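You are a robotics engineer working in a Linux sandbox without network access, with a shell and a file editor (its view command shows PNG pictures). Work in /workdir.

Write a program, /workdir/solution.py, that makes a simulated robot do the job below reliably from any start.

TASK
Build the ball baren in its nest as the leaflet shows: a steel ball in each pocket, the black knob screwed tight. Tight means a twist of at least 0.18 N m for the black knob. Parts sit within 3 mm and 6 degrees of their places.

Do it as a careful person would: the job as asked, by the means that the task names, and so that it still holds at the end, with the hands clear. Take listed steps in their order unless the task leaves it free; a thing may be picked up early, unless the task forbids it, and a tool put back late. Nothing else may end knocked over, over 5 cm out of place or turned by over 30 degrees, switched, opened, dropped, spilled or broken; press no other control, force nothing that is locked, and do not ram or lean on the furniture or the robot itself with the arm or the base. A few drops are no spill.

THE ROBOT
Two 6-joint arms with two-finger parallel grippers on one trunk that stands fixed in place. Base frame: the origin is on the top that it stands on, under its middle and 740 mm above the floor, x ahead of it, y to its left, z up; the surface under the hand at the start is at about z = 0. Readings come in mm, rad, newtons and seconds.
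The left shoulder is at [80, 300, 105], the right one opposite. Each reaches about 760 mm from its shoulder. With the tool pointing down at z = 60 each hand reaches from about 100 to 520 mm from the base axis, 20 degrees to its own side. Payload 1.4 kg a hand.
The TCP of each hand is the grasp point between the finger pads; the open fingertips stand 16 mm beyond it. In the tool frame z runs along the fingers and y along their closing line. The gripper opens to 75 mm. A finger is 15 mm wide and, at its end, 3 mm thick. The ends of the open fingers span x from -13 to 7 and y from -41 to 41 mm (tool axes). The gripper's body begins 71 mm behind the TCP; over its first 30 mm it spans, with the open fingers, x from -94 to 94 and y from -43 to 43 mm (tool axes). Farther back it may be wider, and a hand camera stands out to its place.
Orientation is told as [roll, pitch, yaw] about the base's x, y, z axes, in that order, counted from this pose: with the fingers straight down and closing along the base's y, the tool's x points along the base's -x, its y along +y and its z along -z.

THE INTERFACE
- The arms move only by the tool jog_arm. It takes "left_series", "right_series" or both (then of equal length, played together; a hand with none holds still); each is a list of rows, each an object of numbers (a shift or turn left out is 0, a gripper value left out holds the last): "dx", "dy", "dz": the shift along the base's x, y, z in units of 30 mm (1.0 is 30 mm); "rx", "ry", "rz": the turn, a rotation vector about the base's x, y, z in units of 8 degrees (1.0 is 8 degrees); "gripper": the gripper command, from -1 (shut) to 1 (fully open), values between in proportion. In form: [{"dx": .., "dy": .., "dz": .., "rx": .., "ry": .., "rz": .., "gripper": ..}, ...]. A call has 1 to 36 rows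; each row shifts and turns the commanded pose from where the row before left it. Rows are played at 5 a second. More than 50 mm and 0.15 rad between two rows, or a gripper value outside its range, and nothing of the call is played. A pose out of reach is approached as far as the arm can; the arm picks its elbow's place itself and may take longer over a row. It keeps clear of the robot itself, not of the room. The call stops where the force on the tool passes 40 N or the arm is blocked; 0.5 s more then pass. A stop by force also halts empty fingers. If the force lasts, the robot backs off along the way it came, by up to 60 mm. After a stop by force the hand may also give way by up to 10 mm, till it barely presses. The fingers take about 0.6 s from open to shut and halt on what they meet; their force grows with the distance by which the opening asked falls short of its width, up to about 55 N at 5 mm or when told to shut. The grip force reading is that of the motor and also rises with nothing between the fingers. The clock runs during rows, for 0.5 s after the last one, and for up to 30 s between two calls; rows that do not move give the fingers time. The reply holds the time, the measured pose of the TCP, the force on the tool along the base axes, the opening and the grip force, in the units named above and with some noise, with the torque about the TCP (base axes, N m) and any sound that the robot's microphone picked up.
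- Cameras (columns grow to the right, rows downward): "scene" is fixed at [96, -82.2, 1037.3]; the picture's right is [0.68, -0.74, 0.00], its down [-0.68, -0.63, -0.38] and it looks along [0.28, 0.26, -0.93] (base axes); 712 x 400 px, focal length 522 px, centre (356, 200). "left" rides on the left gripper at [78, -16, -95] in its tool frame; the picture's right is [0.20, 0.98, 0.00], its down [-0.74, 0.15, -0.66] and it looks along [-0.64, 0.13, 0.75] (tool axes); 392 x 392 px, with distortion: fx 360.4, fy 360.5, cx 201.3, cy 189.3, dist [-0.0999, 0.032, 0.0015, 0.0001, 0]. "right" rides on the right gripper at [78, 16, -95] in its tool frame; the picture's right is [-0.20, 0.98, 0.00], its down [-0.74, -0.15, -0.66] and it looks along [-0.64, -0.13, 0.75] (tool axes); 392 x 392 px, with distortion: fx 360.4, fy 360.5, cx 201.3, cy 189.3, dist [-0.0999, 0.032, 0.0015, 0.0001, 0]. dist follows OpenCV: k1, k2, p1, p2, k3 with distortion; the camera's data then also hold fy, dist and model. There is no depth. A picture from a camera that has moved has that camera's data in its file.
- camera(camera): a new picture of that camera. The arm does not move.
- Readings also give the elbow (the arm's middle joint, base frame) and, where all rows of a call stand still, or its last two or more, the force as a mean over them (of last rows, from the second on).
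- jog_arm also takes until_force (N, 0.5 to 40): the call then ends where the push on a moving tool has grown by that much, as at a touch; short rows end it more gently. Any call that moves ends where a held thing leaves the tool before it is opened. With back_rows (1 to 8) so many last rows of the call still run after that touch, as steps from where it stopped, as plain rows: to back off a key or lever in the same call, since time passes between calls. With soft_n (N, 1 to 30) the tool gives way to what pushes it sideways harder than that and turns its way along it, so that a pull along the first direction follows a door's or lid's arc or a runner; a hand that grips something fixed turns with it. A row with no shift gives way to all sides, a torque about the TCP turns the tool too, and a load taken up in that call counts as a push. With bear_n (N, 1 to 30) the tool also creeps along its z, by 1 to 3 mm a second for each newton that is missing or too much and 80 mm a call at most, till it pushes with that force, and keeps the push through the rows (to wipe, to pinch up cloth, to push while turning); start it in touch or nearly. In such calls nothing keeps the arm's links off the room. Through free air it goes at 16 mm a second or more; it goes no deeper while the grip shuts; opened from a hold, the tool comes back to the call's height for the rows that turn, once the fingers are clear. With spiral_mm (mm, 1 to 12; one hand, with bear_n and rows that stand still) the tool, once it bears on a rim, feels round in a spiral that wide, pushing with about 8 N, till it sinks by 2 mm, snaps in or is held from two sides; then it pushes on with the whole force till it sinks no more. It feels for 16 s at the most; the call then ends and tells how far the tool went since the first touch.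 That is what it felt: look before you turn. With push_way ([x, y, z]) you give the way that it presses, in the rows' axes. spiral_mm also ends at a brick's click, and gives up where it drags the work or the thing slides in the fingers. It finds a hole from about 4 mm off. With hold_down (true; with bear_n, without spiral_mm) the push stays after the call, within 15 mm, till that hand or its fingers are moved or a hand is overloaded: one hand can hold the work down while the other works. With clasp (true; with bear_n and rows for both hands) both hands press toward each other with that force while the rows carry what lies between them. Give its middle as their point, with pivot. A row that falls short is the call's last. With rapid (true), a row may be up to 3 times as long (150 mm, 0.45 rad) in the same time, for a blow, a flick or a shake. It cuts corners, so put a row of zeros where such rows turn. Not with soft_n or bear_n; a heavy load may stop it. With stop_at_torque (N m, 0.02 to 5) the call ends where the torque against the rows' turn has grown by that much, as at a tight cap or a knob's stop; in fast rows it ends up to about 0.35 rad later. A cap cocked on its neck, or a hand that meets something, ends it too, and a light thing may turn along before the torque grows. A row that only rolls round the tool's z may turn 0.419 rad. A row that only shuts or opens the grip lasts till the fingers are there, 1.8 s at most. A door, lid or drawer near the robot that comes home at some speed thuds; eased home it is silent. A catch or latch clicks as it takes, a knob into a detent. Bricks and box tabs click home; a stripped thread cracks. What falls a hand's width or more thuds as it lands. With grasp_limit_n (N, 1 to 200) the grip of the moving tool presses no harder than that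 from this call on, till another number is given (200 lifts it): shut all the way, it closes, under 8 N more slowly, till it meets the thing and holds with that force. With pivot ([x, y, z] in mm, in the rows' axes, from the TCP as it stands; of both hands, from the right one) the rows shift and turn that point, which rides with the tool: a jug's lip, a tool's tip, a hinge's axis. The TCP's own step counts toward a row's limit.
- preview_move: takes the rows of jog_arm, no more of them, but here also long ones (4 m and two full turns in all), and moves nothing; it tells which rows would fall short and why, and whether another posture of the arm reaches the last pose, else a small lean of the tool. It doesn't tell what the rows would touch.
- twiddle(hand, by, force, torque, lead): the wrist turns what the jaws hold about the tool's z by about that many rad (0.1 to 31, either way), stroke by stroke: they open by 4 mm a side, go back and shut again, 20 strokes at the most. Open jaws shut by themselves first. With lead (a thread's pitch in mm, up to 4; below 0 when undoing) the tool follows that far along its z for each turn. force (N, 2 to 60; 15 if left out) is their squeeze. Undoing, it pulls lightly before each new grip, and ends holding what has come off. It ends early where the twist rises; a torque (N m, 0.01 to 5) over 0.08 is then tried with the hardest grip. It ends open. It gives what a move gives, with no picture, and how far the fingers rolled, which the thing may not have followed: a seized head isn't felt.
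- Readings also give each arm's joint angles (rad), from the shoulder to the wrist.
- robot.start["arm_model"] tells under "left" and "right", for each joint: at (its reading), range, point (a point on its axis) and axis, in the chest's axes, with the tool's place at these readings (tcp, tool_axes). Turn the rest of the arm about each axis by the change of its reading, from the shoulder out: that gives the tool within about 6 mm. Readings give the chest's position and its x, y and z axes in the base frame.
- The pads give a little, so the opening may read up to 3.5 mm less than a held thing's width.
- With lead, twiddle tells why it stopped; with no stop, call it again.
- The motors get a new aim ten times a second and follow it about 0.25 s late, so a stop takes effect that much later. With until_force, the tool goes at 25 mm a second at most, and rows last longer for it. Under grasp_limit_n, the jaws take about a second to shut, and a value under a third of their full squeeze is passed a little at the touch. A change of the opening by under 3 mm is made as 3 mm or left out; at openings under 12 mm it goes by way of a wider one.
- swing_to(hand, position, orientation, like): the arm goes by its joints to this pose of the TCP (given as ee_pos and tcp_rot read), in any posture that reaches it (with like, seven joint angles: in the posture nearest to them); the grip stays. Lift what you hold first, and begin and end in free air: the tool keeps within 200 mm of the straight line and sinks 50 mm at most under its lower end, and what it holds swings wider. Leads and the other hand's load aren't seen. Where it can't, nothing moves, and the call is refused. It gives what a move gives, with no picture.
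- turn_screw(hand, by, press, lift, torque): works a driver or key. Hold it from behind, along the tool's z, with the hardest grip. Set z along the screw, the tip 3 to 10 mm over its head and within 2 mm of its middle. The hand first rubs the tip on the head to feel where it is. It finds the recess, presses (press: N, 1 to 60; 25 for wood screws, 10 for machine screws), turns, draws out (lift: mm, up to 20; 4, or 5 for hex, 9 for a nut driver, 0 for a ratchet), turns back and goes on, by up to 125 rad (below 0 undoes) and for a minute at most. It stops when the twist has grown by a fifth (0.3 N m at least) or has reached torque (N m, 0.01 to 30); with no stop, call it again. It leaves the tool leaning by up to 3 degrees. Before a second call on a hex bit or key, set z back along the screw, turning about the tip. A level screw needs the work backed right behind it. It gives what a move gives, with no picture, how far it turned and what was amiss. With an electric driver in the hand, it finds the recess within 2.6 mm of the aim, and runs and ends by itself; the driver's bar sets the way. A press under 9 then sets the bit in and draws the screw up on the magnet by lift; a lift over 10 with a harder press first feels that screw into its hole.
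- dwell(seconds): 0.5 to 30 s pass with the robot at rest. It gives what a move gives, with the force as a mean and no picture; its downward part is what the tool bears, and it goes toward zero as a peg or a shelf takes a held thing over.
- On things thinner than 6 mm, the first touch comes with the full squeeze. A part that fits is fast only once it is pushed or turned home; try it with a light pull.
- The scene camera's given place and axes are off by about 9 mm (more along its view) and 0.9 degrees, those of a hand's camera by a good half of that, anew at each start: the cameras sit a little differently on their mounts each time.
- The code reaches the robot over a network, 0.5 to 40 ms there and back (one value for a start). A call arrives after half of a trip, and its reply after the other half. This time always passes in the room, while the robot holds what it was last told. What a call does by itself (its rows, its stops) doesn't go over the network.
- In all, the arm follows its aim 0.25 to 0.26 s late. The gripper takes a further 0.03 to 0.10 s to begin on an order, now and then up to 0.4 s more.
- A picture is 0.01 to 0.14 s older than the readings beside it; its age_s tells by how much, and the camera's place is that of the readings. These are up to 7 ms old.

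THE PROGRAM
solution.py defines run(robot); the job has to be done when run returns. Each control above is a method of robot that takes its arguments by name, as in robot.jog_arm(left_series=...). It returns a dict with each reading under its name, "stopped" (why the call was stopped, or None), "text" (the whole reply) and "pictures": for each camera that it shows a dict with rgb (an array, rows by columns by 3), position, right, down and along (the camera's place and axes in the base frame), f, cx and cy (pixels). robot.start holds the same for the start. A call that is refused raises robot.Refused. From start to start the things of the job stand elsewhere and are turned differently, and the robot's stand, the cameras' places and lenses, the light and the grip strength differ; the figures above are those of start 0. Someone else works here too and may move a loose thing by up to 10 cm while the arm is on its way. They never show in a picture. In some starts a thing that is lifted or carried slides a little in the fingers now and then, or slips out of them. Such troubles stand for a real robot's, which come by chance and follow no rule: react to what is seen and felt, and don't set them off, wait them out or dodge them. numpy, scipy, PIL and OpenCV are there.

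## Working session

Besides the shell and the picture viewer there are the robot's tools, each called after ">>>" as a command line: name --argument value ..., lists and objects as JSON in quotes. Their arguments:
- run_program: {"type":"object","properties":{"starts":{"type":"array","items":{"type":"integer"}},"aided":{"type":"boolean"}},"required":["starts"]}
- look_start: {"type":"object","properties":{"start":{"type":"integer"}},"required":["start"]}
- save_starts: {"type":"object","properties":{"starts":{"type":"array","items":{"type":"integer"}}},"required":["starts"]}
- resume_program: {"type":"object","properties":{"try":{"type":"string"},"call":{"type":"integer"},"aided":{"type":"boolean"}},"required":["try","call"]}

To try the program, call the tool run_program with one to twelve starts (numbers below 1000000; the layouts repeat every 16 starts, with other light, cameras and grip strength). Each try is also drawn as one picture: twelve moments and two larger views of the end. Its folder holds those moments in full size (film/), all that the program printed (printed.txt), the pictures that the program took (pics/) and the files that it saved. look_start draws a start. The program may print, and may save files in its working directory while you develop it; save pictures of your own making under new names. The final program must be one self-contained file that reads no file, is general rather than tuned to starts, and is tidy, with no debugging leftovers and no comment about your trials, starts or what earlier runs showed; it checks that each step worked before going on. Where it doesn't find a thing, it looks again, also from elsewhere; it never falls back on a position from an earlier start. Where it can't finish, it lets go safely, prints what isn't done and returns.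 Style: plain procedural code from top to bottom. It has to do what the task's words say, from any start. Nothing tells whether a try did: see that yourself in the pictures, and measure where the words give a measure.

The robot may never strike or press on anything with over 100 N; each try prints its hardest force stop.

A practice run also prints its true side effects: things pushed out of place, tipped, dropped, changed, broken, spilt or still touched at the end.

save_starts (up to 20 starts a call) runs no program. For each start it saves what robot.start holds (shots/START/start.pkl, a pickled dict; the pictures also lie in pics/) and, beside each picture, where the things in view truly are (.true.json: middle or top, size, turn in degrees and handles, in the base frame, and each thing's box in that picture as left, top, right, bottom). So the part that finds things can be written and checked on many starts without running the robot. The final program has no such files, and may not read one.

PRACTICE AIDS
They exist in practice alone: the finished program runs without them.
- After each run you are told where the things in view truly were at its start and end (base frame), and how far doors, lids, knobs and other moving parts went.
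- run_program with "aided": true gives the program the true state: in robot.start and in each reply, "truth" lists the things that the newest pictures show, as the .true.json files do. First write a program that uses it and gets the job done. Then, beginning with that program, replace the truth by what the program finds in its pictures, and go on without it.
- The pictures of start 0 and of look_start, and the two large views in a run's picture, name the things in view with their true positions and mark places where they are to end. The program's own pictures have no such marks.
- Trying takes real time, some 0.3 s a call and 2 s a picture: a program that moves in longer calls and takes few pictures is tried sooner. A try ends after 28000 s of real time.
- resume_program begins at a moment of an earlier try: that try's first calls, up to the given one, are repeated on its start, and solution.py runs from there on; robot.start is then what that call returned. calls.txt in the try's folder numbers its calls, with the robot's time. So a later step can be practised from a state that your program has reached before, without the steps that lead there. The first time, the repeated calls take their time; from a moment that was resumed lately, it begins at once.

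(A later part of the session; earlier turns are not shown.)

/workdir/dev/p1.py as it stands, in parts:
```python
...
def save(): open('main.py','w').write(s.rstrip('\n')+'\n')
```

>>> run_program --starts '[61,62,64,65,66,67,68,69,70,71,72,73]'

```text
start 61: the program ran to its end; ended at 922 s after 553 calls; force stops 0; side effects: none; picture: runs/038_start61/film.png
truly, at the start (base frame, mm): steel ball middle [198.0, 12.0, 8.0], turned 126.0 degrees; steel ball middle [283.0, -12.0, 17.0], turned 91.0 degrees; steel ball middle [317.0, 127.0, 17.0], turned 5.0 degrees; steel ball middle [242.0, 143.0, 17.0], turned 52.0 degrees; steel ball middle [244.0, -37.0, 17.0], turned -53.0 degrees; steel ball middle [441.0, 259.0, 8.0], turned -21.0 degrees; steel ball middle [344.0, 200.0, 17.0], turned 127.0 degrees; steel ball middle [236.0, 82.0, 17.0], turned 158.0 degrees; white thrust disc middle [441.0, 78.0, 16.0], turned 138.0 degrees; red cushion ring middle [428.0, 189.0, 14.0], turned 71.0 degrees; beech cover middle [458.0, -298.0, 28.0], turned 88.0 degrees; brass collar middle [242.0, -259.0, 13.0], turned 72.0 degrees; black knob middle [312.0, -264.0, 25.0], turned 107.0 degrees; ball plate middle [350.0, -110.0, 44.0], turned -90.0 degrees; baren work board middle [375.0, -110.0, 10.0], turned -90.0 degrees; yellow t-shirt middle [472.0, -597.0, 35.0], its own corners (two of the hem, then the upper outer ends) [[395.0, -604.0, 5.0], [467.0, -595.0, 6.0], [523.0, -698.0, 5.0], [418.0, -522.0, 5.0]], the middle of its top edge [558.0, -621.0, 9.0], 21% lying open
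truly, at the end (base frame, mm): steel ball middle [351.0, -77.0, 20.0], turned 104.0 degrees; steel ball middle [317.0, -109.0, 20.0], turned 6.0 degrees; steel ball middle [327.0, -86.0, 20.0], turned -174.0 degrees; white thrust disc middle [350.0, -110.0, 35.0], turned 105.0 degrees; red cushion ring middle [351.0, -109.0, 37.0], turned 29.0 degrees; beech cover middle [349.0, -110.0, 41.0], turned 115.0 degrees; black knob middle [350.0, -110.0, 83.0], turned 79.0 degrees; ball plate middle [350.0, -110.0, 44.0], turned -92.0 degrees; yellow t-shirt middle [472.0, -597.0, 35.0], its own corners (two of the hem, then the upper outer ends) [[395.0, -604.0, 5.0], [467.0, -595.0, 6.0], [523.0, -698.0, 5.0], [418.0, -522.0, 5.0]], the middle of its top edge [558.0, -621.0, 9.0], 21% lying open; baren work board middle [375.0, -110.0, 10.0], turned -90.0 degrees; washing tub middle [470.0, -610.0, 43.0], turned -90.0 degrees
The ball baren is built and its knob is tight.

start 62: the program ran to its end; ended at 830 s after 469 calls; force stops 0; side effects: none; picture: runs/038_start62/film.png
truly, at the start (base frame, mm): steel ball middle [254.0, 17.0, 17.0], turned -168.0 degrees; steel ball middle [282.0, -16.0, 17.0], turned -97.0 degrees; steel ball middle [241.0, 100.0, 17.0], turned 46.0 degrees; steel ball middle [235.0, 159.0, 17.0], turned 34.0 degrees; steel ball middle [331.0, 83.0, 17.0], turned -141.0 degrees; steel ball middle [402.0, 124.0, 17.0], turned 37.0 degrees; steel ball middle [329.0, 171.0, 17.0], turned 134.0 degrees; steel ball middle [467.0, 134.0, 17.0], turned -95.0 degrees; white thrust disc middle [476.0, -72.0, 16.0], turned 11.0 degrees; red cushion ring middle [364.0, 233.0, 13.0], turned -157.0 degrees; beech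 cover middle [442.0, -334.0, 28.0], turned -90.0 degrees; brass collar middle [262.0, -295.0, 13.0], turned -12.0 degrees; black knob middle [342.0, -258.0, 25.0], turned -115.0 degrees; ball plate middle [350.0, -110.0, 44.0], turned -90.0 degrees; baren work board middle [375.0, -110.0, 10.0], turned -90.0 degrees; ball baren leaflet middle [638.0, -110.0, 133.0], turned -90.0 degrees
truly, at the end (base frame, mm): steel ball middle [350.0, -77.0, 20.0], turned -90.0 degrees; steel ball middle [317.0, -109.0, 20.0], turned -135.0 degrees; steel ball middle [327.0, -86.0, 20.0], turned -23.0 degrees; white thrust disc middle [349.0, -110.0, 35.0], turned -4.0 degrees; red cushion ring middle [349.0, -110.0, 37.0], turned 102.0 degrees; beech cover middle [349.0, -110.0, 41.0], turned -62.0 degrees; black knob middle [350.0, -110.0, 83.0], turned -85.0 degrees; ball plate middle [350.0, -110.0, 44.0], turned -92.0 degrees; baren work board middle [375.0, -110.0, 10.0], turned -90.0 degrees; yellow t-shirt middle [472.0, -597.0, 35.0], its own corners (two of the hem, then the upper outer ends) [[395.0, -604.0, 5.0], [467.0, -595.0, 6.0], [523.0, -698.0, 5.0], [418.0, -522.0, 5.0]], the middle of its top edge [558.0, -621.0, 9.0], 21% lying open; washing tub middle [470.0, -610.0, 43.0], turned -90.0 degrees
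The ball baren is built and its knob is tight.

start 64: the program ran to its end; ended at 915 s after 508 calls; force stops 0; side effects: none; picture: runs/038_start64/film.png
truly, at the start (base frame, mm): steel ball middle [224.0, 239.0, 8.0], turned -55.0 degrees; steel ball middle [290.0, 263.0, 17.0], turned -90.0 degrees; steel ball middle [322.0, 314.0, 17.0], turned -113.0 degrees; steel ball middle [251.0, 285.0, 17.0], turned 150.0 degrees; steel ball middle [323.0, 203.0, 17.0], turned -148.0 degrees; steel ball middle [373.0, 342.0, 17.0], turned 34.0 degrees; steel ball middle [374.0, 446.0, 8.0], turned -168.0 degrees; steel ball middle [392.0, 378.0, 17.0], turned 176.0 degrees; white thrust disc middle [441.0, 199.0, 16.0], turned 177.0 degrees; red cushion ring middle [432.0, 452.0, 10.0], turned 104.0 degrees; beech cover middle [446.0, -120.0, 28.0], turned -117.0 degrees; brass collar middle [215.0, -45.0, 4.0], turned 78.0 degrees; black knob middle [157.0, 135.0, 16.0], turned -71.0 degrees; yellow t-shirt middle [472.0, -397.0, 35.0], its own corners (two of the hem, then the upper outer ends) [[395.0, -404.0, 5.0], [467.0, -395.0, 6.0], [523.0, -498.0, 5.0], [418.0, -322.0, 5.0]], the middle of its top edge [558.0, -421.0, 9.0], 21% lying open; washing tub middle [470.0, -410.0, 43.0], turned -90.0 degrees; ball plate middle [350.0, 90.0, 44.0], turned -90.0 degrees
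truly, at the end (base frame, mm): beech cover middle [350.0, 91.0, 42.0], turned -99.0 degrees; brass collar middle [350.0, 91.0, 64.0], turned 21.0 degrees; black knob middle [351.0, 91.0, 84.0], turned 119.0 degrees; yellow t-shirt middle [472.0, -397.0, 35.0], its own corners (two of the hem, then the upper outer ends) [[395.0, -404.0, 5.0], [467.0, -395.0, 6.0], [523.0, -498.0, 5.0], [418.0, -322.0, 5.0]], the middle of its top edge [558.0, -421.0, 9.0], 21% lying open; washing tub middle [470.0, -410.0, 43.0], turned -90.0 degrees; ball plate middle [350.0, 91.0, 44.0], turned -92.0 degrees; baren work board middle [375.0, 91.0, 10.0], turned -90.0 degrees
The ball baren is built and its knob is tight.

start 65: the program ran to its end; ended at 1083 s after 627 calls; force stops 0; side effects: none; picture: runs/038_start65/film.png
truly, at the start (base frame, mm): steel ball middle [218.0, 153.0, 17.0], turned -54.0 degrees; steel ball middle [174.0, 159.0, 8.0], turned -88.0 degrees; steel ball middle [202.0, 246.0, 17.0], turned -178.0 degrees; steel ball middle [240.0, 259.0, 17.0], turned -90.0 degrees; steel ball middle [403.0, 255.0, 17.0], turned -77.0 degrees; steel ball middle [326.0, 306.0, 17.0], turned 152.0 degrees; steel ball middle [318.0, 266.0, 17.0], turned -73.0 degrees; steel ball middle [293.0, 352.0, 8.0], turned 15.0 degrees; white thrust disc middle [373.0, 118.0, 16.0], turned 88.0 degrees; red cushion ring middle [470.0, 279.0, 12.0], turned 78.0 degrees; beech cover middle [399.0, -222.0, 28.0], turned 94.0 degrees; brass collar middle [167.0, 16.0, 4.0], turned -179.0 degrees; black knob middle [294.0, -151.0, 25.0], turned -90.0 degrees; yellow t-shirt middle [422.0, -497.0, 35.0], its own corners (two of the hem, then the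 upper outer ends) [[345.0, -504.0, 5.0], [417.0, -495.0, 6.0], [473.0, -598.0, 5.0], [368.0, -422.0, 5.0]], the middle of its top edge [508.0, -521.0, 9.0], 21% lying open; washing tub middle [420.0, -510.0, 43.0], turned -90.0 degrees; baren work board middle [325.0, -10.0, 10.0], turned -90.0 degrees
truly, at the end (base frame, mm): beech cover middle [301.0, -9.0, 41.0], turned 141.0 degrees; brass collar middle [301.0, -10.0, 64.0], turned -92.0 degrees; black knob middle [301.0, -10.0, 83.0], turned -94.0 degrees; yellow t-shirt middle [422.0, -497.0, 35.0], its own corners (two of the hem, then the upper outer ends) [[345.0, -504.0, 5.0], [417.0, -495.0, 6.0], [473.0, -598.0, 5.0], [368.0, -422.0, 5.0]], the middle of its top edge [508.0, -521.0, 9.0], 21% lying open; washing tub middle [420.0, -510.0, 43.0], turned -90.0 degrees; ball plate middle [301.0, -10.0, 44.0], turned -92.0 degrees; baren work board middle [326.0, -10.0, 10.0], turned -90.0 degrees
The ball baren is built and its knob is tight.

start 66: the program ran to its end; ended at 951 s after 583 calls; force stops 0; side effects: none; picture: runs/038_start66/film.png
truly, at the start (base frame, mm): steel ball middle [178.0, 200.0, 17.0], turned -80.0 degrees; steel ball middle [117.0, 179.0, 8.0], turned 28.0 degrees; steel ball middle [219.0, 290.0, 17.0], turned -55.0 degrees; steel ball middle [338.0, 377.0, 17.0], turned 120.0 degrees; steel ball middle [404.0, 345.0, 17.0], turned -114.0 degrees; steel ball middle [399.0, 403.0, 17.0], turned -112.0 degrees; white thrust disc middle [371.0, 180.0, 16.0], turned -95.0 degrees; beech cover middle [339.0, -61.0, 28.0], turned -173.0 degrees; brass collar middle [136.0, -36.0, 13.0], turned -166.0 degrees; black knob middle [192.0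, -116.0, 25.0], turned -141.0 degrees; yellow t-shirt middle [372.0, -397.0, 35.0], its own corners (two of the hem, then the upper outer ends) [[295.0, -404.0, 5.0], [367.0, -395.0, 6.0], [423.0, -498.0, 5.0], [318.0, -322.0, 5.0]], the middle of its top edge [458.0, -421.0, 9.0], 21% lying open; washing tub middle [370.0, -410.0, 43.0], turned -90.0 degrees; ball baren leaflet middle [545.0, 95.0, 133.0], turned -91.0 degrees; baren work board middle [275.0, 90.0, 10.0], turned -90.0 degrees; ball plate middle [250.0, 90.0, 44.0], turned -90.0 degrees
truly, at the end (base frame, mm): beech cover middle [250.0, 89.0, 41.0], turned -164.0 degrees; brass collar middle [250.0, 89.0, 64.0], turned -152.0 degrees; black knob middle [250.0, 89.0, 83.0], turned -167.0 degrees; yellow t-shirt middle [372.0, -397.0, 35.0], its own corners (two of the hem, then the upper outer ends) [[295.0, -404.0, 5.0], [367.0, -395.0, 6.0], [423.0, -498.0, 5.0], [318.0, -322.0, 5.0]], the middle of its top edge [458.0, -421.0, 9.0], 21% lying open; washing tub middle [370.0, -410.0, 43.0], turned -90.0 degrees; ball plate middle [250.0, 89.0, 44.0], turned -92.0 degrees; baren work board middle [275.0, 89.0, 10.0], turned -90.0 degrees; ball baren leaflet middle [545.0, 95.0, 133.0], turned -91.0 degrees
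The ball baren is built and its knob is tight.

start 67: the program ran to its end; ended at 799 s after 442 calls; force stops 0; side effects: none; picture: runs/038_start67/film.png
truly, at the start (base frame, mm): steel ball middle [190.0, 118.0, 8.0], turned 53.0 degrees; steel ball middle [153.0, 157.0, 8.0], turned 29.0 degrees; steel ball middle [235.0, 309.0, 17.0], turned 83.0 degrees; steel ball middle [224.0, 243.0, 8.0], turned -76.0 degrees; steel ball middle [458.0, 302.0, 17.0], turned 4.0 degrees; steel ball middle [308.0, 65.0, 17.0], turned -79.0 degrees; steel ball middle [509.0, 252.0, 17.0], turned -7.0 degrees; steel ball middle [262.0, 71.0, 17.0], turned -135.0 degrees; white thrust disc middle [434.0, 142.0, 16.0], turned 85.0 degrees; red cushion ring middle [395.0, 327.0, 14.0], turned 25.0 degrees; beech cover middle [465.0, -155.0, 28.0], turned 77.0 degrees; brass collar middle [269.0, -129.0, 13.0], turned -70.0 degrees; black knob middle [274.0, -226.0, 25.0], turned -13.0 degrees; yellow t-shirt middle [472.0, -497.0, 35.0], its own corners (two of the hem, then the upper outer ends) [[395.0, -504.0, 5.0], [467.0, -495.0, 6.0], [523.0, -598.0, 5.0], [418.0, -422.0, 5.0]], the middle of its top edge [558.0, -521.0, 9.0], 21% lying open; washing tub middle [470.0, -510.0, 43.0], turned -90.0 degrees; ball plate middle [350.0, -10.0, 44.0], turned -90.0 degrees
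truly, at the end (base frame, mm): steel ball middle [317.0, -9.0, 20.0], turned -81.0 degrees; steel ball middle [328.0, 14.0, 20.0], turned -138.0 degrees; white thrust disc middle [350.0, -10.0, 35.0], turned 63.0 degrees; red cushion ring middle [349.0, -10.0, 37.0], turned -25.0 degrees; beech cover middle [350.0, -10.0, 41.0], turned 105.0 degrees; black knob middle [350.0, -10.0, 83.0], turned 48.0 degrees; yellow t-shirt middle [472.0, -497.0, 35.0], its own corners (two of the hem, then the upper outer ends) [[395.0, -504.0, 5.0], [467.0, -495.0, 6.0], [523.0, -598.0, 5.0], [418.0, -422.0, 5.0]], the middle of its top edge [558.0, -521.0, 9.0], 21% lying open; washing tub middle [470.0, -510.0, 43.0], turned -90.0 degrees; ball plate middle [350.0, -10.0, 44.0], turned -92.0 degrees; baren work board middle [375.0, -10.0, 10.0], turned -90.0 degrees
The ball baren is built and its knob is tight.

start 68: the program ran to its end; ended at 1061 s after 632 calls; force stops 0; side effects: none; picture: runs/038_start68/film.png
truly, at the start (base frame, mm): steel ball middle [222.0, 234.0, 8.0], turned -19.0 degrees; steel ball middle [193.0, 190.0, 8.0], turned 36.0 degrees; steel ball middle [224.0, 311.0, 8.0], turned -79.0 degrees; steel ball middle [274.0, 352.0, 17.0], turned -135.0 degrees; steel ball middle [342.0, 263.0, 17.0], turned -90.0 degrees; steel ball middle [376.0, 361.0, 17.0], turned 44.0 degrees; steel ball middle [388.0, 423.0, 17.0], turned 49.0 degrees; white thrust disc middle [454.0, 230.0, 16.0], turned 45.0 degrees; red cushion ring middle [439.0, 358.0, 14.0], turned -90.0 degrees; beech cover middle [458.0, -103.0, 28.0], turned 70.0 degrees; brass collar middle [268.0, -45.0, 13.0], turned 149.0 degrees; black knob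 middle [241.0, 65.0, 25.0], turned 98.0 degrees; yellow t-shirt middle [472.0, -397.0, 35.0], its own corners (two of the hem, then the upper outer ends) [[395.0, -404.0, 5.0], [467.0, -395.0, 6.0], [523.0, -498.0, 5.0], [418.0, -322.0, 5.0]], the middle of its top edge [558.0, -421.0, 9.0], 21% lying open; washing tub middle [470.0, -410.0, 43.0], turned -90.0 degrees; ball plate middle [350.0, 90.0, 44.0], turned -90.0 degrees; baren work board middle [375.0, 90.0, 10.0], turned -90.0 degrees
truly, at the end (base frame, mm): beech cover middle [351.0, 90.0, 41.0], turned 88.0 degrees; brass collar middle [350.0, 91.0, 64.0], turned 164.0 degrees; black knob middle [350.0, 91.0, 83.0], turned 175.0 degrees; yellow t-shirt middle [472.0, -397.0, 35.0], its own corners (two of the hem, then the upper outer ends) [[395.0, -404.0, 5.0], [467.0, -395.0, 6.0], [523.0, -498.0, 5.0], [418.0, -322.0, 5.0]], the middle of its top edge [558.0, -421.0, 9.0], 21% lying open; washing tub middle [470.0, -410.0, 43.0], turned -90.0 degrees; ball plate middle [350.0, 91.0, 44.0], turned -92.0 degrees; baren work board middle [375.0, 91.0, 10.0], turned -90.0 degrees
The ball baren is built and its knob is tight.

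start 69: the program ran to its end; ended at 945 s after 536 calls; force stops 0; side effects: none; picture: runs/038_start69/film.png
truly, at the start (base frame, mm): steel ball middle [238.0, -10.0, 17.0], turned 146.0 degrees; steel ball middle [293.0, -23.0, 17.0], turned -157.0 degrees; steel ball middle [224.0, 135.0, 8.0], turned -159.0 degrees; steel ball middle [306.0, 122.0, 17.0], turned 154.0 degrees; steel ball middle [446.0, 187.0, 17.0], turned 169.0 degrees; steel ball middle [342.0, 159.0, 17.0], turned 115.0 degrees; steel ball middle [368.0, 213.0, 17.0], turned 85.0 degrees; steel ball middle [469.0, 238.0, 8.0], turned 139.0 degrees; white thrust disc middle [470.0, -86.0, 16.0], turned -70.0 degrees; red cushion ring middle [508.0, 177.0, 14.0], turned 40.0 degrees; beech cover middle [453.0, -266.0, 28.0], turned 134.0 degrees; brass collar middle [269.0, -123.0, 13.0], turned -80.0 degrees; black knob middle [167.0, -181.0, 16.0], turned 2.0 degrees; ball plate middle [350.0, -110.0, 44.0], turned -90.0 degrees; baren work board middle [375.0, -110.0, 10.0], turned -90.0 degrees; ball baren leaflet middle [638.0, -110.0, 133.0], turned -90.0 degrees
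truly, at the end (base frame, mm): beech cover middle [349.0, -110.0, 41.0], turned 160.0 degrees; black knob middle [350.0, -110.0, 83.0], turned 31.0 degrees; ball plate middle [350.0, -110.0, 44.0], turned -92.0 degrees; baren work board middle [375.0, -110.0, 10.0], turned -90.0 degrees; yellow t-shirt middle [472.0, -597.0, 35.0], its own corners (two of the hem, then the upper outer ends) [[395.0, -604.0, 5.0], [467.0, -595.0, 6.0], [523.0, -698.0, 5.0], [418.0, -522.0, 5.0]], the middle of its top edge [558.0, -621.0, 9.0], 21% lying open; washing tub middle [470.0, -610.0, 43.0], turned -90.0 degrees
The ball baren is built and its knob is tight.

start 70: the program ran to its end; ended at 866 s after 486 calls; force stops 0; side effects: none; picture: runs/038_start70/film.png
truly, at the start (base frame, mm): steel ball middle [232.0, 128.0, 17.0], turned -75.0 degrees; steel ball middle [188.0, 145.0, 17.0], turned -33.0 degrees; steel ball middle [207.0, 314.0, 17.0], turned -94.0 degrees; steel ball middle [188.0, 237.0, 17.0], turned -4.0 degrees; steel ball middle [353.0, 405.0, 8.0], turned -170.0 degrees; steel ball middle [364.0, 325.0, 17.0], turned 107.0 degrees; steel ball middle [300.0, 405.0, 8.0], turned -70.0 degrees; steel ball middle [405.0, 278.0, 17.0], turned 36.0 degrees; white thrust disc middle [422.0, 199.0, 16.0], turned 12.0 degrees; red cushion ring middle [424.0, 335.0, 14.0], turned -159.0 degrees; beech cover middle [370.0, -120.0, 28.0], turned -90.0 degrees; brass collar middle [141.0, -25.0, 4.0], turned 19.0 degrees; black knob middle [159.0, 82.0, 18.0], turned -47.0 degrees; yellow t-shirt middle [422.0, -447.0, 35.0], its own corners (two of the hem, then the upper outer ends) [[345.0, -454.0, 5.0], [417.0, -445.0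, 6.0], [473.0, -548.0, 5.0], [368.0, -372.0, 5.0]], the middle of its top edge [508.0, -471.0, 9.0], 21% lying open; washing tub middle [420.0, -460.0, 43.0], turned -90.0 degrees; baren work board middle [325.0, 40.0, 10.0], turned -90.0 degrees
truly, at the end (base frame, mm): beech cover middle [301.0, 41.0, 41.0], turned -63.0 degrees; brass collar middle [300.0, 40.0, 64.0], turned -13.0 degrees; black knob middle [300.0, 40.0, 83.0], turned -162.0 degrees; yellow t-shirt middle [422.0, -447.0, 35.0], its own corners (two of the hem, then the upper outer ends) [[345.0, -454.0, 5.0], [417.0, -445.0, 6.0], [473.0, -548.0, 5.0], [368.0, -372.0, 5.0]], the middle of its top edge [508.0, -471.0, 9.0], 21% lying open; washing tub middle [420.0, -460.0, 43.0], turned -90.0 degrees; ball plate middle [300.0, 40.0, 44.0], turned -92.0 degrees; baren work board middle [325.0, 40.0, 10.0], turned -90.0 degrees
The ball baren is built and its knob is tight.

start 71: the program ran to its end; ended at 881 s after 499 calls; force stops 0; side effects: none; picture: runs/038_start71/film.png
truly, at the start (base frame, mm): steel ball middle [149.0, 160.0, 8.0], turned 169.0 degrees; steel ball middle [197.0, 135.0, 17.0], turned -101.0 degrees; steel ball middle [240.0, 211.0, 17.0], turned -90.0 degrees; steel ball middle [203.0, 196.0, 17.0], turned 179.0 degrees; steel ball middle [272.0, 168.0, 17.0], turned -38.0 degrees; steel ball middle [407.0, 224.0, 17.0], turned 166.0 degrees; steel ball middle [166.0, 64.0, 8.0], turned 138.0 degrees; steel ball middle [346.0, 341.0, 8.0], turned -50.0 degrees; white thrust disc middle [419.0, 155.0, 16.0], turned -94.0 degrees; red cushion ring middle [406.0, 316.0, 14.0], turned 172.0 degrees; beech cover middle [306.0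, -142.0, 28.0], turned 114.0 degrees; brass collar middle [206.0, -212.0, 13.0], turned -25.0 degrees; black knob middle [113.0, -73.0, 16.0], turned -27.0 degrees; yellow t-shirt middle [422.0, -497.0, 35.0], its own corners (two of the hem, then the upper outer ends) [[345.0, -504.0, 5.0], [417.0, -495.0, 6.0], [473.0, -598.0, 5.0], [368.0, -422.0, 5.0]], the middle of its top edge [508.0, -521.0, 9.0], 21% lying open; washing tub middle [420.0, -510.0, 43.0], turned -90.0 degrees; baren work board middle [325.0, -10.0, 10.0], turned -90.0 degrees
truly, at the end (base frame, mm): steel ball middle [267.0, -9.0, 20.0], turned 177.0 degrees; steel ball middle [277.0, 14.0, 20.0], turned 132.0 degrees; white thrust disc middle [300.0, -9.0, 35.0], turned -139.0 degrees; red cushion ring middle [300.0, -9.0, 37.0], turned 123.0 degrees; beech cover middle [300.0, -9.0, 41.0], turned 131.0 degrees; black knob middle [300.0, -10.0, 83.0], turned -83.0 degrees; yellow t-shirt middle [422.0, -497.0, 35.0], its own corners (two of the hem, then the upper outer ends) [[345.0, -504.0, 5.0], [417.0, -495.0, 6.0], [473.0, -598.0, 5.0], [368.0, -422.0, 5.0]], the middle of its top edge [508.0, -521.0, 9.0], 21% lying open; washing tub middle [420.0, -510.0, 43.0], turned -90.0 degrees; ball plate middle [300.0, -10.0, 44.0], turned -92.0 degrees; baren work board middle [325.0, -10.0, 10.0], turned -90.0 degrees
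The ball baren is built and its knob is tight.

start 72: the program ran to its end; ended at 837 s after 466 calls; force stops 0; side effects: none; picture: runs/038_start72/film.png
truly, at the start (base frame, mm): steel ball middle [290.0, 115.0, 17.0], turned -90.0 degrees; steel ball middle [236.0, 94.0, 17.0], turned -158.0 degrees; steel ball middle [252.0, 218.0, 17.0], turned 180.0 degrees; steel ball middle [309.0, 215.0, 17.0], turned 75.0 degrees; steel ball middle [345.0, 347.0, 8.0], turned 102.0 degrees; steel ball middle [249.0, 179.0, 17.0], turned 165.0 degrees; steel ball middle [374.0, 268.0, 17.0], turned 36.0 degrees; steel ball middle [474.0, 324.0, 17.0], turned -158.0 degrees; white thrust disc middle [467.0, 144.0, 16.0], turned -45.0 degrees; red cushion ring middle [508.0, 254.0, 14.0], turned 52.0 degrees; beech cover middle [458.0, -203.0, 28.0], turned 65.0 degrees; brass collar middle [299.0, -187.0, 13.0], turned -139.0 degrees; black knob middle [125.0, -107.0, 16.0], turned -158.0 degrees; yellow t-shirt middle [472.0, -497.0, 35.0], its own corners (two of the hem, then the upper outer ends) [[395.0, -504.0, 5.0], [467.0, -495.0, 6.0], [523.0, -598.0, 5.0], [418.0, -422.0, 5.0]], the middle of its top edge [558.0, -521.0, 9.0], 21% lying open; washing tub middle [470.0, -510.0, 43.0], turned -90.0 degrees; ball plate middle [350.0, -10.0, 44.0], turned -90.0 degrees
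truly, at the end (base frame, mm): steel ball middle [317.0, -9.0, 20.0], turned -173.0 degrees; steel ball middle [327.0, 14.0, 20.0], turned 48.0 degrees; white thrust disc middle [350.0, -9.0, 35.0], turned -77.0 degrees; red cushion ring middle [350.0, -8.0, 37.0], turned 1.0 degrees; beech cover middle [350.0, -9.0, 41.0], turned 92.0 degrees; black knob middle [350.0, -10.0, 83.0], turned -110.0 degrees; yellow t-shirt middle [472.0, -497.0, 35.0], its own corners (two of the hem, then the upper outer ends) [[395.0, -504.0, 5.0], [467.0, -495.0, 6.0], [523.0, -598.0, 5.0], [418.0, -422.0, 5.0]], the middle of its top edge [558.0, -521.0, 9.0], 21% lying open; washing tub middle [470.0, -510.0, 43.0], turned -90.0 degrees; ball plate middle [350.0, -10.0, 44.0], turned -92.0 degrees; baren work board middle [375.0, -10.0, 10.0], turned -90.0 degrees
The ball baren is built and its knob is tight.

start 73: the program ran to its end; ended at 906 s after 514 calls; force stops 0; side effects: none; picture: runs/038_start73/film.png
truly, at the start (base frame, mm): steel ball middle [343.0, 119.0, 17.0], turned -7.0 degrees; steel ball middle [260.0, 199.0, 17.0], turned -47.0 degrees; steel ball middle [249.0, 250.0, 17.0], turned -149.0 degrees; steel ball middle [254.0, 304.0, 17.0], turned 46.0 degrees; steel ball middle [411.0, 309.0, 17.0], turned -61.0 degrees; steel ball middle [338.0, 346.0, 17.0], turned -85.0 degrees; steel ball middle [468.0, 292.0, 17.0], turned -36.0 degrees; steel ball middle [385.0, 365.0, 17.0], turned -22.0 degrees; white thrust disc middle [467.0, 186.0, 16.0], turned -10.0 degrees; red cushion ring middle [451.0, 385.0, 12.0], turned 16.0 degrees; beech cover middle [441.0, -101.0, 28.0], turned -73.0 degrees; brass collar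 middle [362.0, -219.0, 13.0], turned -53.0 degrees; black knob middle [251.0, -193.0, 25.0], turned -164.0 degrees; yellow t-shirt middle [472.0, -447.0, 35.0], its own corners (two of the hem, then the upper outer ends) [[395.0, -454.0, 5.0], [467.0, -445.0, 6.0], [523.0, -548.0, 5.0], [418.0, -372.0, 5.0]], the middle of its top edge [558.0, -471.0, 9.0], 21% lying open; washing tub middle [470.0, -460.0, 43.0], turned -90.0 degrees; ball plate middle [350.0, 40.0, 44.0], turned -90.0 degrees
truly, at the end (base frame, mm): beech cover middle [351.0, 40.0, 41.0], turned -55.0 degrees; brass collar middle [350.0, 40.0, 64.0], turned 5.0 degrees; black knob middle [350.0, 40.0, 83.0], turned -116.0 degrees; yellow t-shirt middle [472.0, -447.0, 35.0], its own corners (two of the hem, then the upper outer ends) [[395.0, -454.0, 5.0], [467.0, -445.0, 6.0], [523.0, -548.0, 5.0], [418.0, -372.0, 5.0]], the middle of its top edge [558.0, -471.0, 9.0], 21% lying open; washing tub middle [470.0, -460.0, 43.0], turned -90.0 degrees; ball plate middle [350.0, 40.0, 44.0], turned -92.0 degrees; baren work board middle [375.0, 40.0, 10.0], turned -90.0 degrees
The ball baren is built and its knob is tight.
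```

```bash
cd /workdir; cmp solution.py dev/main.py && echo same; ls runs | grep 038; ls runs/038_start61; ls runs/038_start61/film; ls runs/038_start61/pics | wc -l; cat runs/038_start61/printed.txt; head -5 runs/038_start61/calls.txt; tail -25 runs/038_start61/calls.txt
```

```text
same
038_start61
038_start62
038_start64
038_start65
038_start66
038_start67
038_start68
038_start69
038_start70
038_start71
038_start72
038_start73
calls.txt
film
film.png
pics
printed.txt
solution.py
00_0s.png
01_40s.png
02_81s.png
03_118s.png
04_172s.png
05_239s.png
06_296s.png
07_404s.png
08_556s.png
09_689s.png
10_813s.png
11_922s.png
230
The ball baren is built and its knob is tight.
1 2.4 s jog_arm
2 4.7 s jog_arm
3 8.6 s jog_arm
4 8.6 s camera
5 10.8 s jog_arm
529 867.6 s jog_arm
530 867.6 s camera
531 868.8 s jog_arm
532 869.7 s jog_arm
533 872.5 s jog_arm
534 879.4 s jog_arm
535 880.3 s jog_arm
536 887.1 s jog_arm
537 887.1 s camera
538 889.9 s jog_arm
539 896.9 s jog_arm
540 897.8 s jog_arm
541 904.6 s jog_arm
542 904.6 s camera
543 905.8 s jog_arm
544 906.7 s jog_arm
545 909.5 s jog_arm
546 911.0 s jog_arm
547 912.1 s jog_arm
548 913.2 s jog_arm
549 914.4 s jog_arm
550 915.5 s jog_arm
551 916.4 s jog_arm
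552 921.3 s jog_arm
553 922.5 s jog_arm
```

View /workdir/runs/038_start65/film.png

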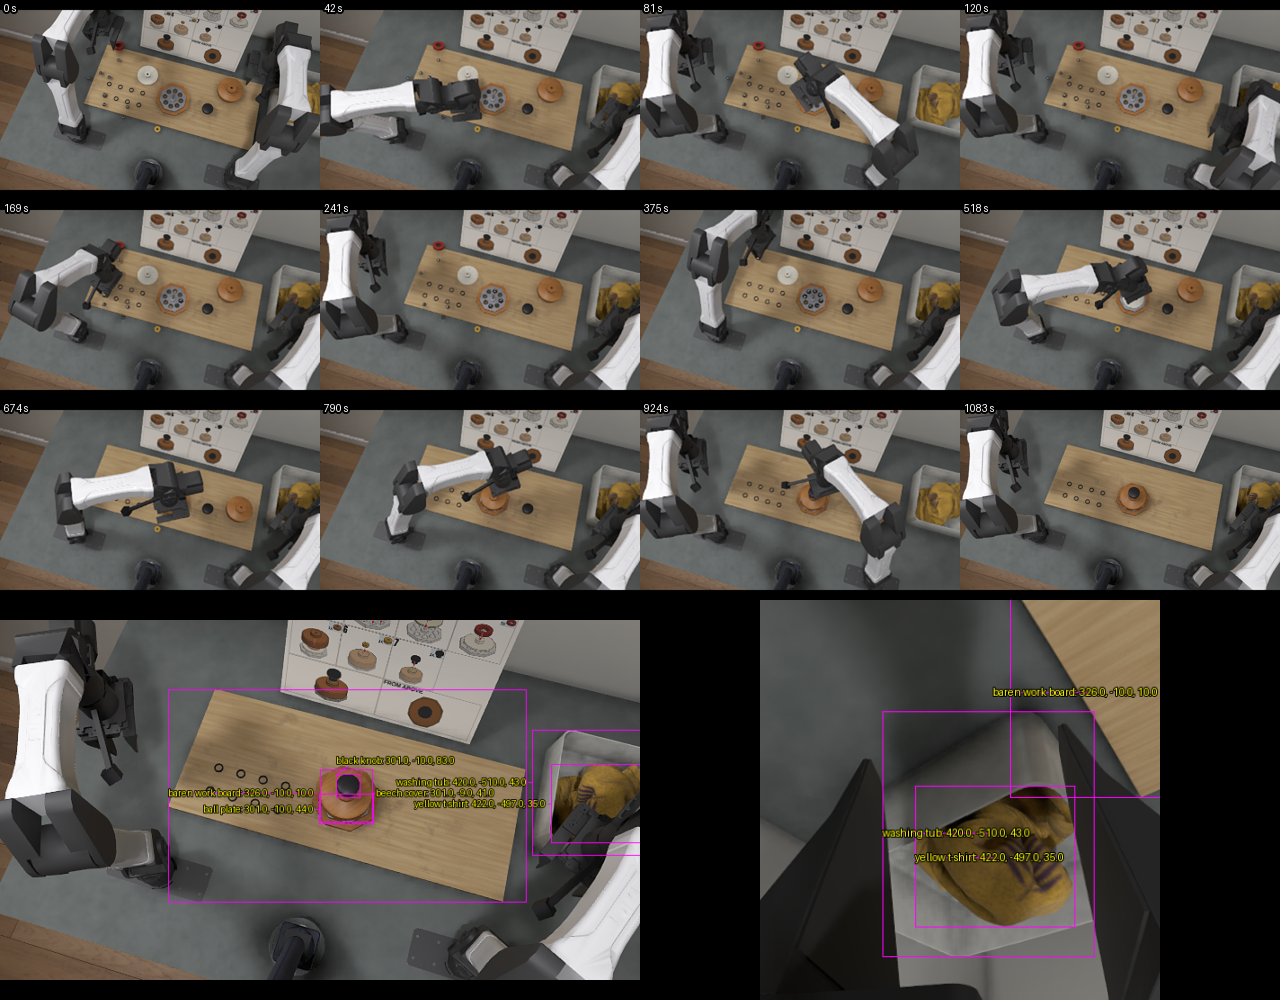

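```bash
cd /workdir; for d in runs/038_*; do echo "$d: $(cat $d/printed.txt | tr '\n' '|')"; done; ls runs/038_start65/pics | tr '\n' ' '; echo; cat runs/038_start65/pics/$(ls runs/038_start65/pics | grep json | sed -n 30p); grep -n "^def " solution.py
```

```text
runs/038_start61: The ball baren is built and its knob is tight.|
runs/038_start62: The ball baren is built and its knob is tight.|
runs/038_start64: The ball baren is built and its knob is tight.|
runs/038_start65: The ball baren is built and its knob is tight.|
runs/038_start66: The ball baren is built and its knob is tight.|
runs/038_start67: The ball baren is built and its knob is tight.|
runs/038_start68: The ball baren is built and its knob is tight.|
runs/038_start69: The ball baren is built and its knob is tight.|
runs/038_start70: The ball baren is built and its knob is tight.|
runs/038_start71: The ball baren is built and its knob is tight.|
runs/038_start72: The ball baren is built and its knob is tight.|
runs/038_start73: The ball baren is built and its knob is tight.|
000_left.json 000_left.png 000_right.json 000_right.png 000_scene.json 000_scene.png 005_left.json 005_left.png 007_left.json 007_left.png 009_left.json 009_left.png 012_left.json 012_left.png 016_right.json 016_right.png 018_right.json 018_right.png 020_right.json 020_right.png 023_right.json 023_right.png 027_left.json 027_left.png 029_left.json 029_left.png 031_left.json 031_left.png 034_left.json 034_left.png 036_left.json 036_left.png 039_left.json 039_left.png 041_left.json 041_left.png 044_left.json 044_left.png 047_left.json 047_left.png 049_left.json 049_left.png 052_left.json 052_left.png 054_left.json 054_left.png 056_left.json 056_left.png 059_left.json 059_left.png 063_right.json 063_right.png 065_right.json 065_right.png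 067_right.json 067_right.png 070_right.json 070_right.png 072_right.json 072_right.png 075_right.json 075_right.png 078_right.json 078_right.png 080_right.json 080_right.png 083_right.json 083_right.png 085_right.json 085_right.png 088_right.json 088_right.png 090_right.json 090_right.png 092_right.json 092_right.png 095_right.json 095_right.png 100_left.json 100_left.png 117_left.json 117_left.png 124_left.json 124_left.png 138_left.json 138_left.png 156_left.json 156_left.png 159_left.json 159_left.png 175_left.json 175_left.png 180_right.json 180_right.png 182_right.json 182_right.png 201_right.json 201_right.png 205_left.json 205_left.png 219_left.json 219_left.png 225_left.json 225_left.png 228_left.json 228_left.png 244_left.json 244_left.png 248_left.json 248_left.png 260_left.json 260_left.png 263_left.json 263_left.png 276_left.json 276_left.png 280_left.json 280_left.png 282_left.json 282_left.png 286_left.json 286_left.png 293_left.json 293_left.png 298_left.json 298_left.png 307_left.json 307_left.png 310_left.json 310_left.png 312_left.json 312_left.png 322_left.json 322_left.png 332_left.json 332_left.png 352_left.json 352_left.png 363_left.json 363_left.png 384_left.json 384_left.png 390_left.json 390_left.png 409_left.json 409_left.png 414_right.json 414_right.png 416_right.json 416_right.png 419_right.json 419_right.png 421_right.json 421_right.png 423_right.json 423_right.png 425_right.json 425_right.png 427_right.json 427_right.png 429_right.json 429_right.png 431_right.json 431_right.png 433_right.json 433_right.png 435_right.json 435_right.png 437_right.json 437_right.png 439_right.json 439_right.png 441_right.json 441_right.png 446_left.json 446_left.png 448_left.json 448_left.png 450_left.json 450_left.png 452_left.json 452_left.png 454_left.json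 454_left.png 456_left.json 456_left.png 458_left.json 458_left.png 460_left.json 460_left.png 462_left.json 462_left.png 464_left.json 464_left.png 466_left.json 466_left.png 468_left.json 468_left.png 473_right.json 473_right.png 482_right.json 482_right.png 492_right.json 492_right.png 503_right.json 503_right.png 508_right.json 508_right.png 514_left.json 514_left.png 524_left.json 524_left.png 529_left.json 529_left.png 536_left.json 536_left.png 540_right.json 540_right.png 542_right.json 542_right.png 544_right.json 544_right.png 553_right.json 553_right.png 558_right.json 558_right.png 560_right.json 560_right.png 562_right.json 562_right.png 564_right.json 564_right.png 566_right.json 566_right.png 570_right.json 570_right.png 572_right.json 572_right.png 574_right.json 574_right.png 576_right.json 576_right.png 578_right.json 578_right.png 584_right.json 584_right.png 586_right.json 586_right.png 588_right.json 588_right.png 590_right.json 590_right.png 592_right.json 592_right.png 599_right.json 599_right.png 601_right.json 601_right.png 603_right.json 603_right.png 605_right.json 605_right.png 607_right.json 607_right.png 613_right.json 613_right.png 617_right.json 617_right.png 623_right.json 623_right.png 631_right.json 631_right.png 637_right.json 637_right.png 642_right.json 642_right.png 649_right.json 649_right.png 655_right.json 655_right.png 662_right.json 662_right.png 669_right.json 669_right.png 674_right.json 674_right.png 
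{"position": [271.7, -232.9, 156.0], "right": [-0.9941, 0.0704, -0.0829], "down": [-0.0455, 0.4233, 0.9049], "along": [0.0988, 0.9033, -0.4176], "f": 360.4, "cx": 201.3, "cy": 189.3, "fy": 360.5, "dist": [-0.0999, 0.032, 0.0015, 0.0001, 0], "model": "radial", "age_s": 0.037}22:def turn(vector):
28:def turn_vector(matrix):
32:def frame(rotation=np.eye(3), origin=(0.0, 0.0, 0.0)):
39:def nudge(six):
45:def shifted(pose, shift):
49:def place(pose, points):
53:def unit(vector):
57:def attitude(yaw, lean, roll=0.0):
64:def yaw_of(poses):
68:def grid(*axes):
80:def tool_reading(reply, name):
85:def camera_reading(picture):
90:def make_arm(start, name):
102:def chain(arm, joints):
113:def true_chain(arm, joints, errors=None):
123:def foot_of(arm):
128:def reach_to(arm, point):
132:def bearing(arm, point):
137:def solve(arm, goals, joints=None, margin=0.04):
162:def joints_now(job, arm):
166:def correction(arm, joints, errors=None):
171:def tool_now(job, arm):
175:def width_now(job, arm):
179:def push_now(job, arm):
183:def camera_mount(arm):
189:def rows_between(poses, size=1.0):
198:def play(job, arm, rows, **options):
207:def legs(arm, stations, stride):
225:def follow(job, arm, way, rest=2, **options):
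231:def move(job, arm, goal, stride=10.0, rest=2, **options):
238:def with_still_wrist(job, arm, point, shift):
246:def settle(job, arm, goal, tolerance=0.6, tries=5, point=FINGERTIPS):
262:def rise(job, arm, height):
276:def set_opening(job, arm, width):
284:def project(lens, points):
294:def rays(lens, pixels):
300:def pixels_of(view, points):
304:def on_level(view, pixels, height):
311:def sample(image, pixels):
319:def make_view(rgb, lens, pose):
330:def look(job, arm):
338:def posed(arm, view):
345:def ring_edge(radius, height, count=32, middle=(0.0, 0.0)):
352:def line_edge(a, b, count):
358:def polygon_edge(sides, apothem, height, count):
364:def edge_pixels(view, pose, edges):
372:def nearest_edges(view, pixels, normals, reach):
388:def fit_edges(view, pose, edges_at, spread, reaches=(6, 4, 3, 2, 2, 1.5)):
413:def slide_search(view, poses, edges, reach):
431:def nearer_and_farther(view, pose, factors):
444:def finger_points(points, side, width):
448:def finger_edges(width):
453:def mask_fingers(view, arm):
468:def hand_points(arm, width):
483:def room_over_ground(job, points):
494:def off_board(job, points):
499:def room_between(posts, points):
507:def room_around(job, points, posts):
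511:def posts_but(job, *left_out):
524:def middle_of(thing):
528:def bulk(thing):
535:def crowding(arm, poses):
540:def outward(arm, poses):
544:def clear_way(job, arm, goal, load, spare):
565:def make_way(job, arm):
571:def travel(job, arm, goal, load=()):
582:def allowed(job, arm, pose, lift):
594:def cheapest(job, arm, poses, costs, lift=0):
599:def ready_fingers(job, arm, width):
607:def outlook(arm, heading, reach, height, lean):
612:def park(job, arm):
623:def fit_plate(view, guess, reach, turns=(0,), depths=(1,)):
629:def search_plate(view):
637:def note_plate(job, arm, view, guess):
647:def plate_outlooks(job, arm, count):
670:def find_fingers(arm, views):
683:def fit_arm(job, arm, plate_spread):
710:def survey(job, arm, headings, reach, height, lean):
719:def calibrate(job, arm, views, plate_spread):
732:def get_bearings(job):
767:def outline(kind, eye):
790:def hidden_by(kind, points, eye, steps=np.geomspace(1, 70, 16)):
799:def upright(axis):
813:def on_stud(job, height, turns=0.0):
817:def work_edges(kinds, eye):
827:def mask_part(view, kind, pose):
834:def locate_work(job, view, kinds=()):
856:def learn_wood(job, arm, views):
863:def evidence(view, kind):
882:def ground_height(job, points):
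892:def glints(view, middles):
897:def likely_places(job, views, kind):
926:def cone(tilt, count):
931:def resting_poses(job, kind, middle, reach):
953:def rim_points(kind, count=12):
957:def colour_match(view, kind, pose, shifts):
968:def match(view, kind, pose, shifts=np.zeros((1, 3))):
980:def best_shift(view, kind, pose, reach, ways=np.eye(3)[:2]):
989:def best_fit(view, kind, pose, spread, rounds=1):
999:def measure(job, views, kind, middle, reach):
1016:def unsupported(job, kind, pose):
1026:def distances(points, others):
1030:def clearest(views, kind, middle, count):
1037:def doubts(job, kind, middle):
1042:def without_seated_balls(job, view):
1050:def take_stock(job, views):
1065:def loose(job, kind):
1069:def forget(job, thing):
1073:def look_again(job):
1093:def axis_of(thing):
1097:def tilt_of(axis):
1101:def toppled(thing):
1105:def floor_of(thing):
1111:def holds_on(thing, yaw, lean, roll=0.0):
1121:def yaws_for(job, arm, thing):
1131:def hold_costs(job, arm, poses, width, posts, rises=(0, 30)):
1148:def plan_hold(job, thing, onward):
1171:def look_at(job, arm, middle, distance, yaw, lean):
1185:def off_middle(job, thing):
1189:def examine(job, arm, thing, yaw, lean):
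1211:def holding(job, arm, kind):
1215:def eased(job, arm, thing, hold):
1224:def grasp(job, arm, thing, hold):
1247:def fetch(job, kind, onward):
1282:def squeeze(job, arm, force, sink=0.0):
1292:def pocket_holds(job, arm, pocket, ball_in_tool):
1303:def in_a_pocket(job, view, middle):
1309:def read_pockets(job, view):
1323:def check_pockets(job, arm):
1333:def put_ball(job):
1359:def fill_pockets(job):
1369:def nearest_arm(job):
1379:def stud_costs(job, arm, kind):
1389:def screwing_arm(job):
1393:def best_turn(job, arm, kind, grip, spot, rises):
1401:def measure_grip(job, arm, kind, grip):
1418:def underside(job, arm, grip):
1422:def at_height(pose, grip, height):
1426:def dab(job, arm, lift, shift, drop):
1433:def mouth_of(kind, grip):
1438:def off_axis(job, arm, kind, grip):
1442:def line_up(job, arm, kind, grip, goal):
1453:def find_hole(job, arm, kind, grip):
1472:def bring_over_stud(job, arm, kind, grip):
1487:def slide_on(job, arm, kind, grip, goal):
1501:def find_on_stud(job, arm, kind):
1518:def seated(job, thing):
1523:def free_spots(job, kind):
1533:def set_aside(job, arm, kind, grip):
1562:def put_on_stud(job, arm, kind, grip):
1573:def mount(job, kind):
1594:def about_axis(pose, point, angles):
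1600:def longest_stroke(job, arm, grip, height):
1610:def twist(job, arm, grip, angle, pace, shift=0 * UP, **options):
1620:def head_start(job, arm):
1625:def off_tip(job, arm, grip):
1631:def cover_in_sight(job, arm, grip, lifts):
1638:def thread_holds(job, arm, grip):
1651:def start_thread(job, arm, grip):
1678:def sight_knob(job, arm, guess):
1689:def plan_stroke(job, knob):
1701:def torque_now(job, arm):
1705:def stroke(job, arm, grip, span):
1719:def screw_down(job, knob):
1743:def start_knob(job):
1760:def fit_knob(job):
1780:def new_job(robot):
1786:def let_go(job, arm):
1798:def run(robot):
```

```bash
cd /workdir; python3 - <<'E'
from PIL import Image, ImageDraw
import glob
ds=sorted(glob.glob('runs/038_*'))
W,H=474,266
M=Image.new('RGB',(W*3,H*4))
for i,d in enumerate(ds):
    f=sorted(glob.glob(d+'/film/*.png'))[-1]
    im=Image.open(f).convert('RGB').resize((W,H),Image.LANCZOS)
    ImageDraw.Draw(im).text((4,4),d[-7:],fill=(255,255,0))
    M.paste(im,((i%3)*W,(i//3)*H))
M.save('dev/ends_038.png')
E
```

```text
(no output)
```

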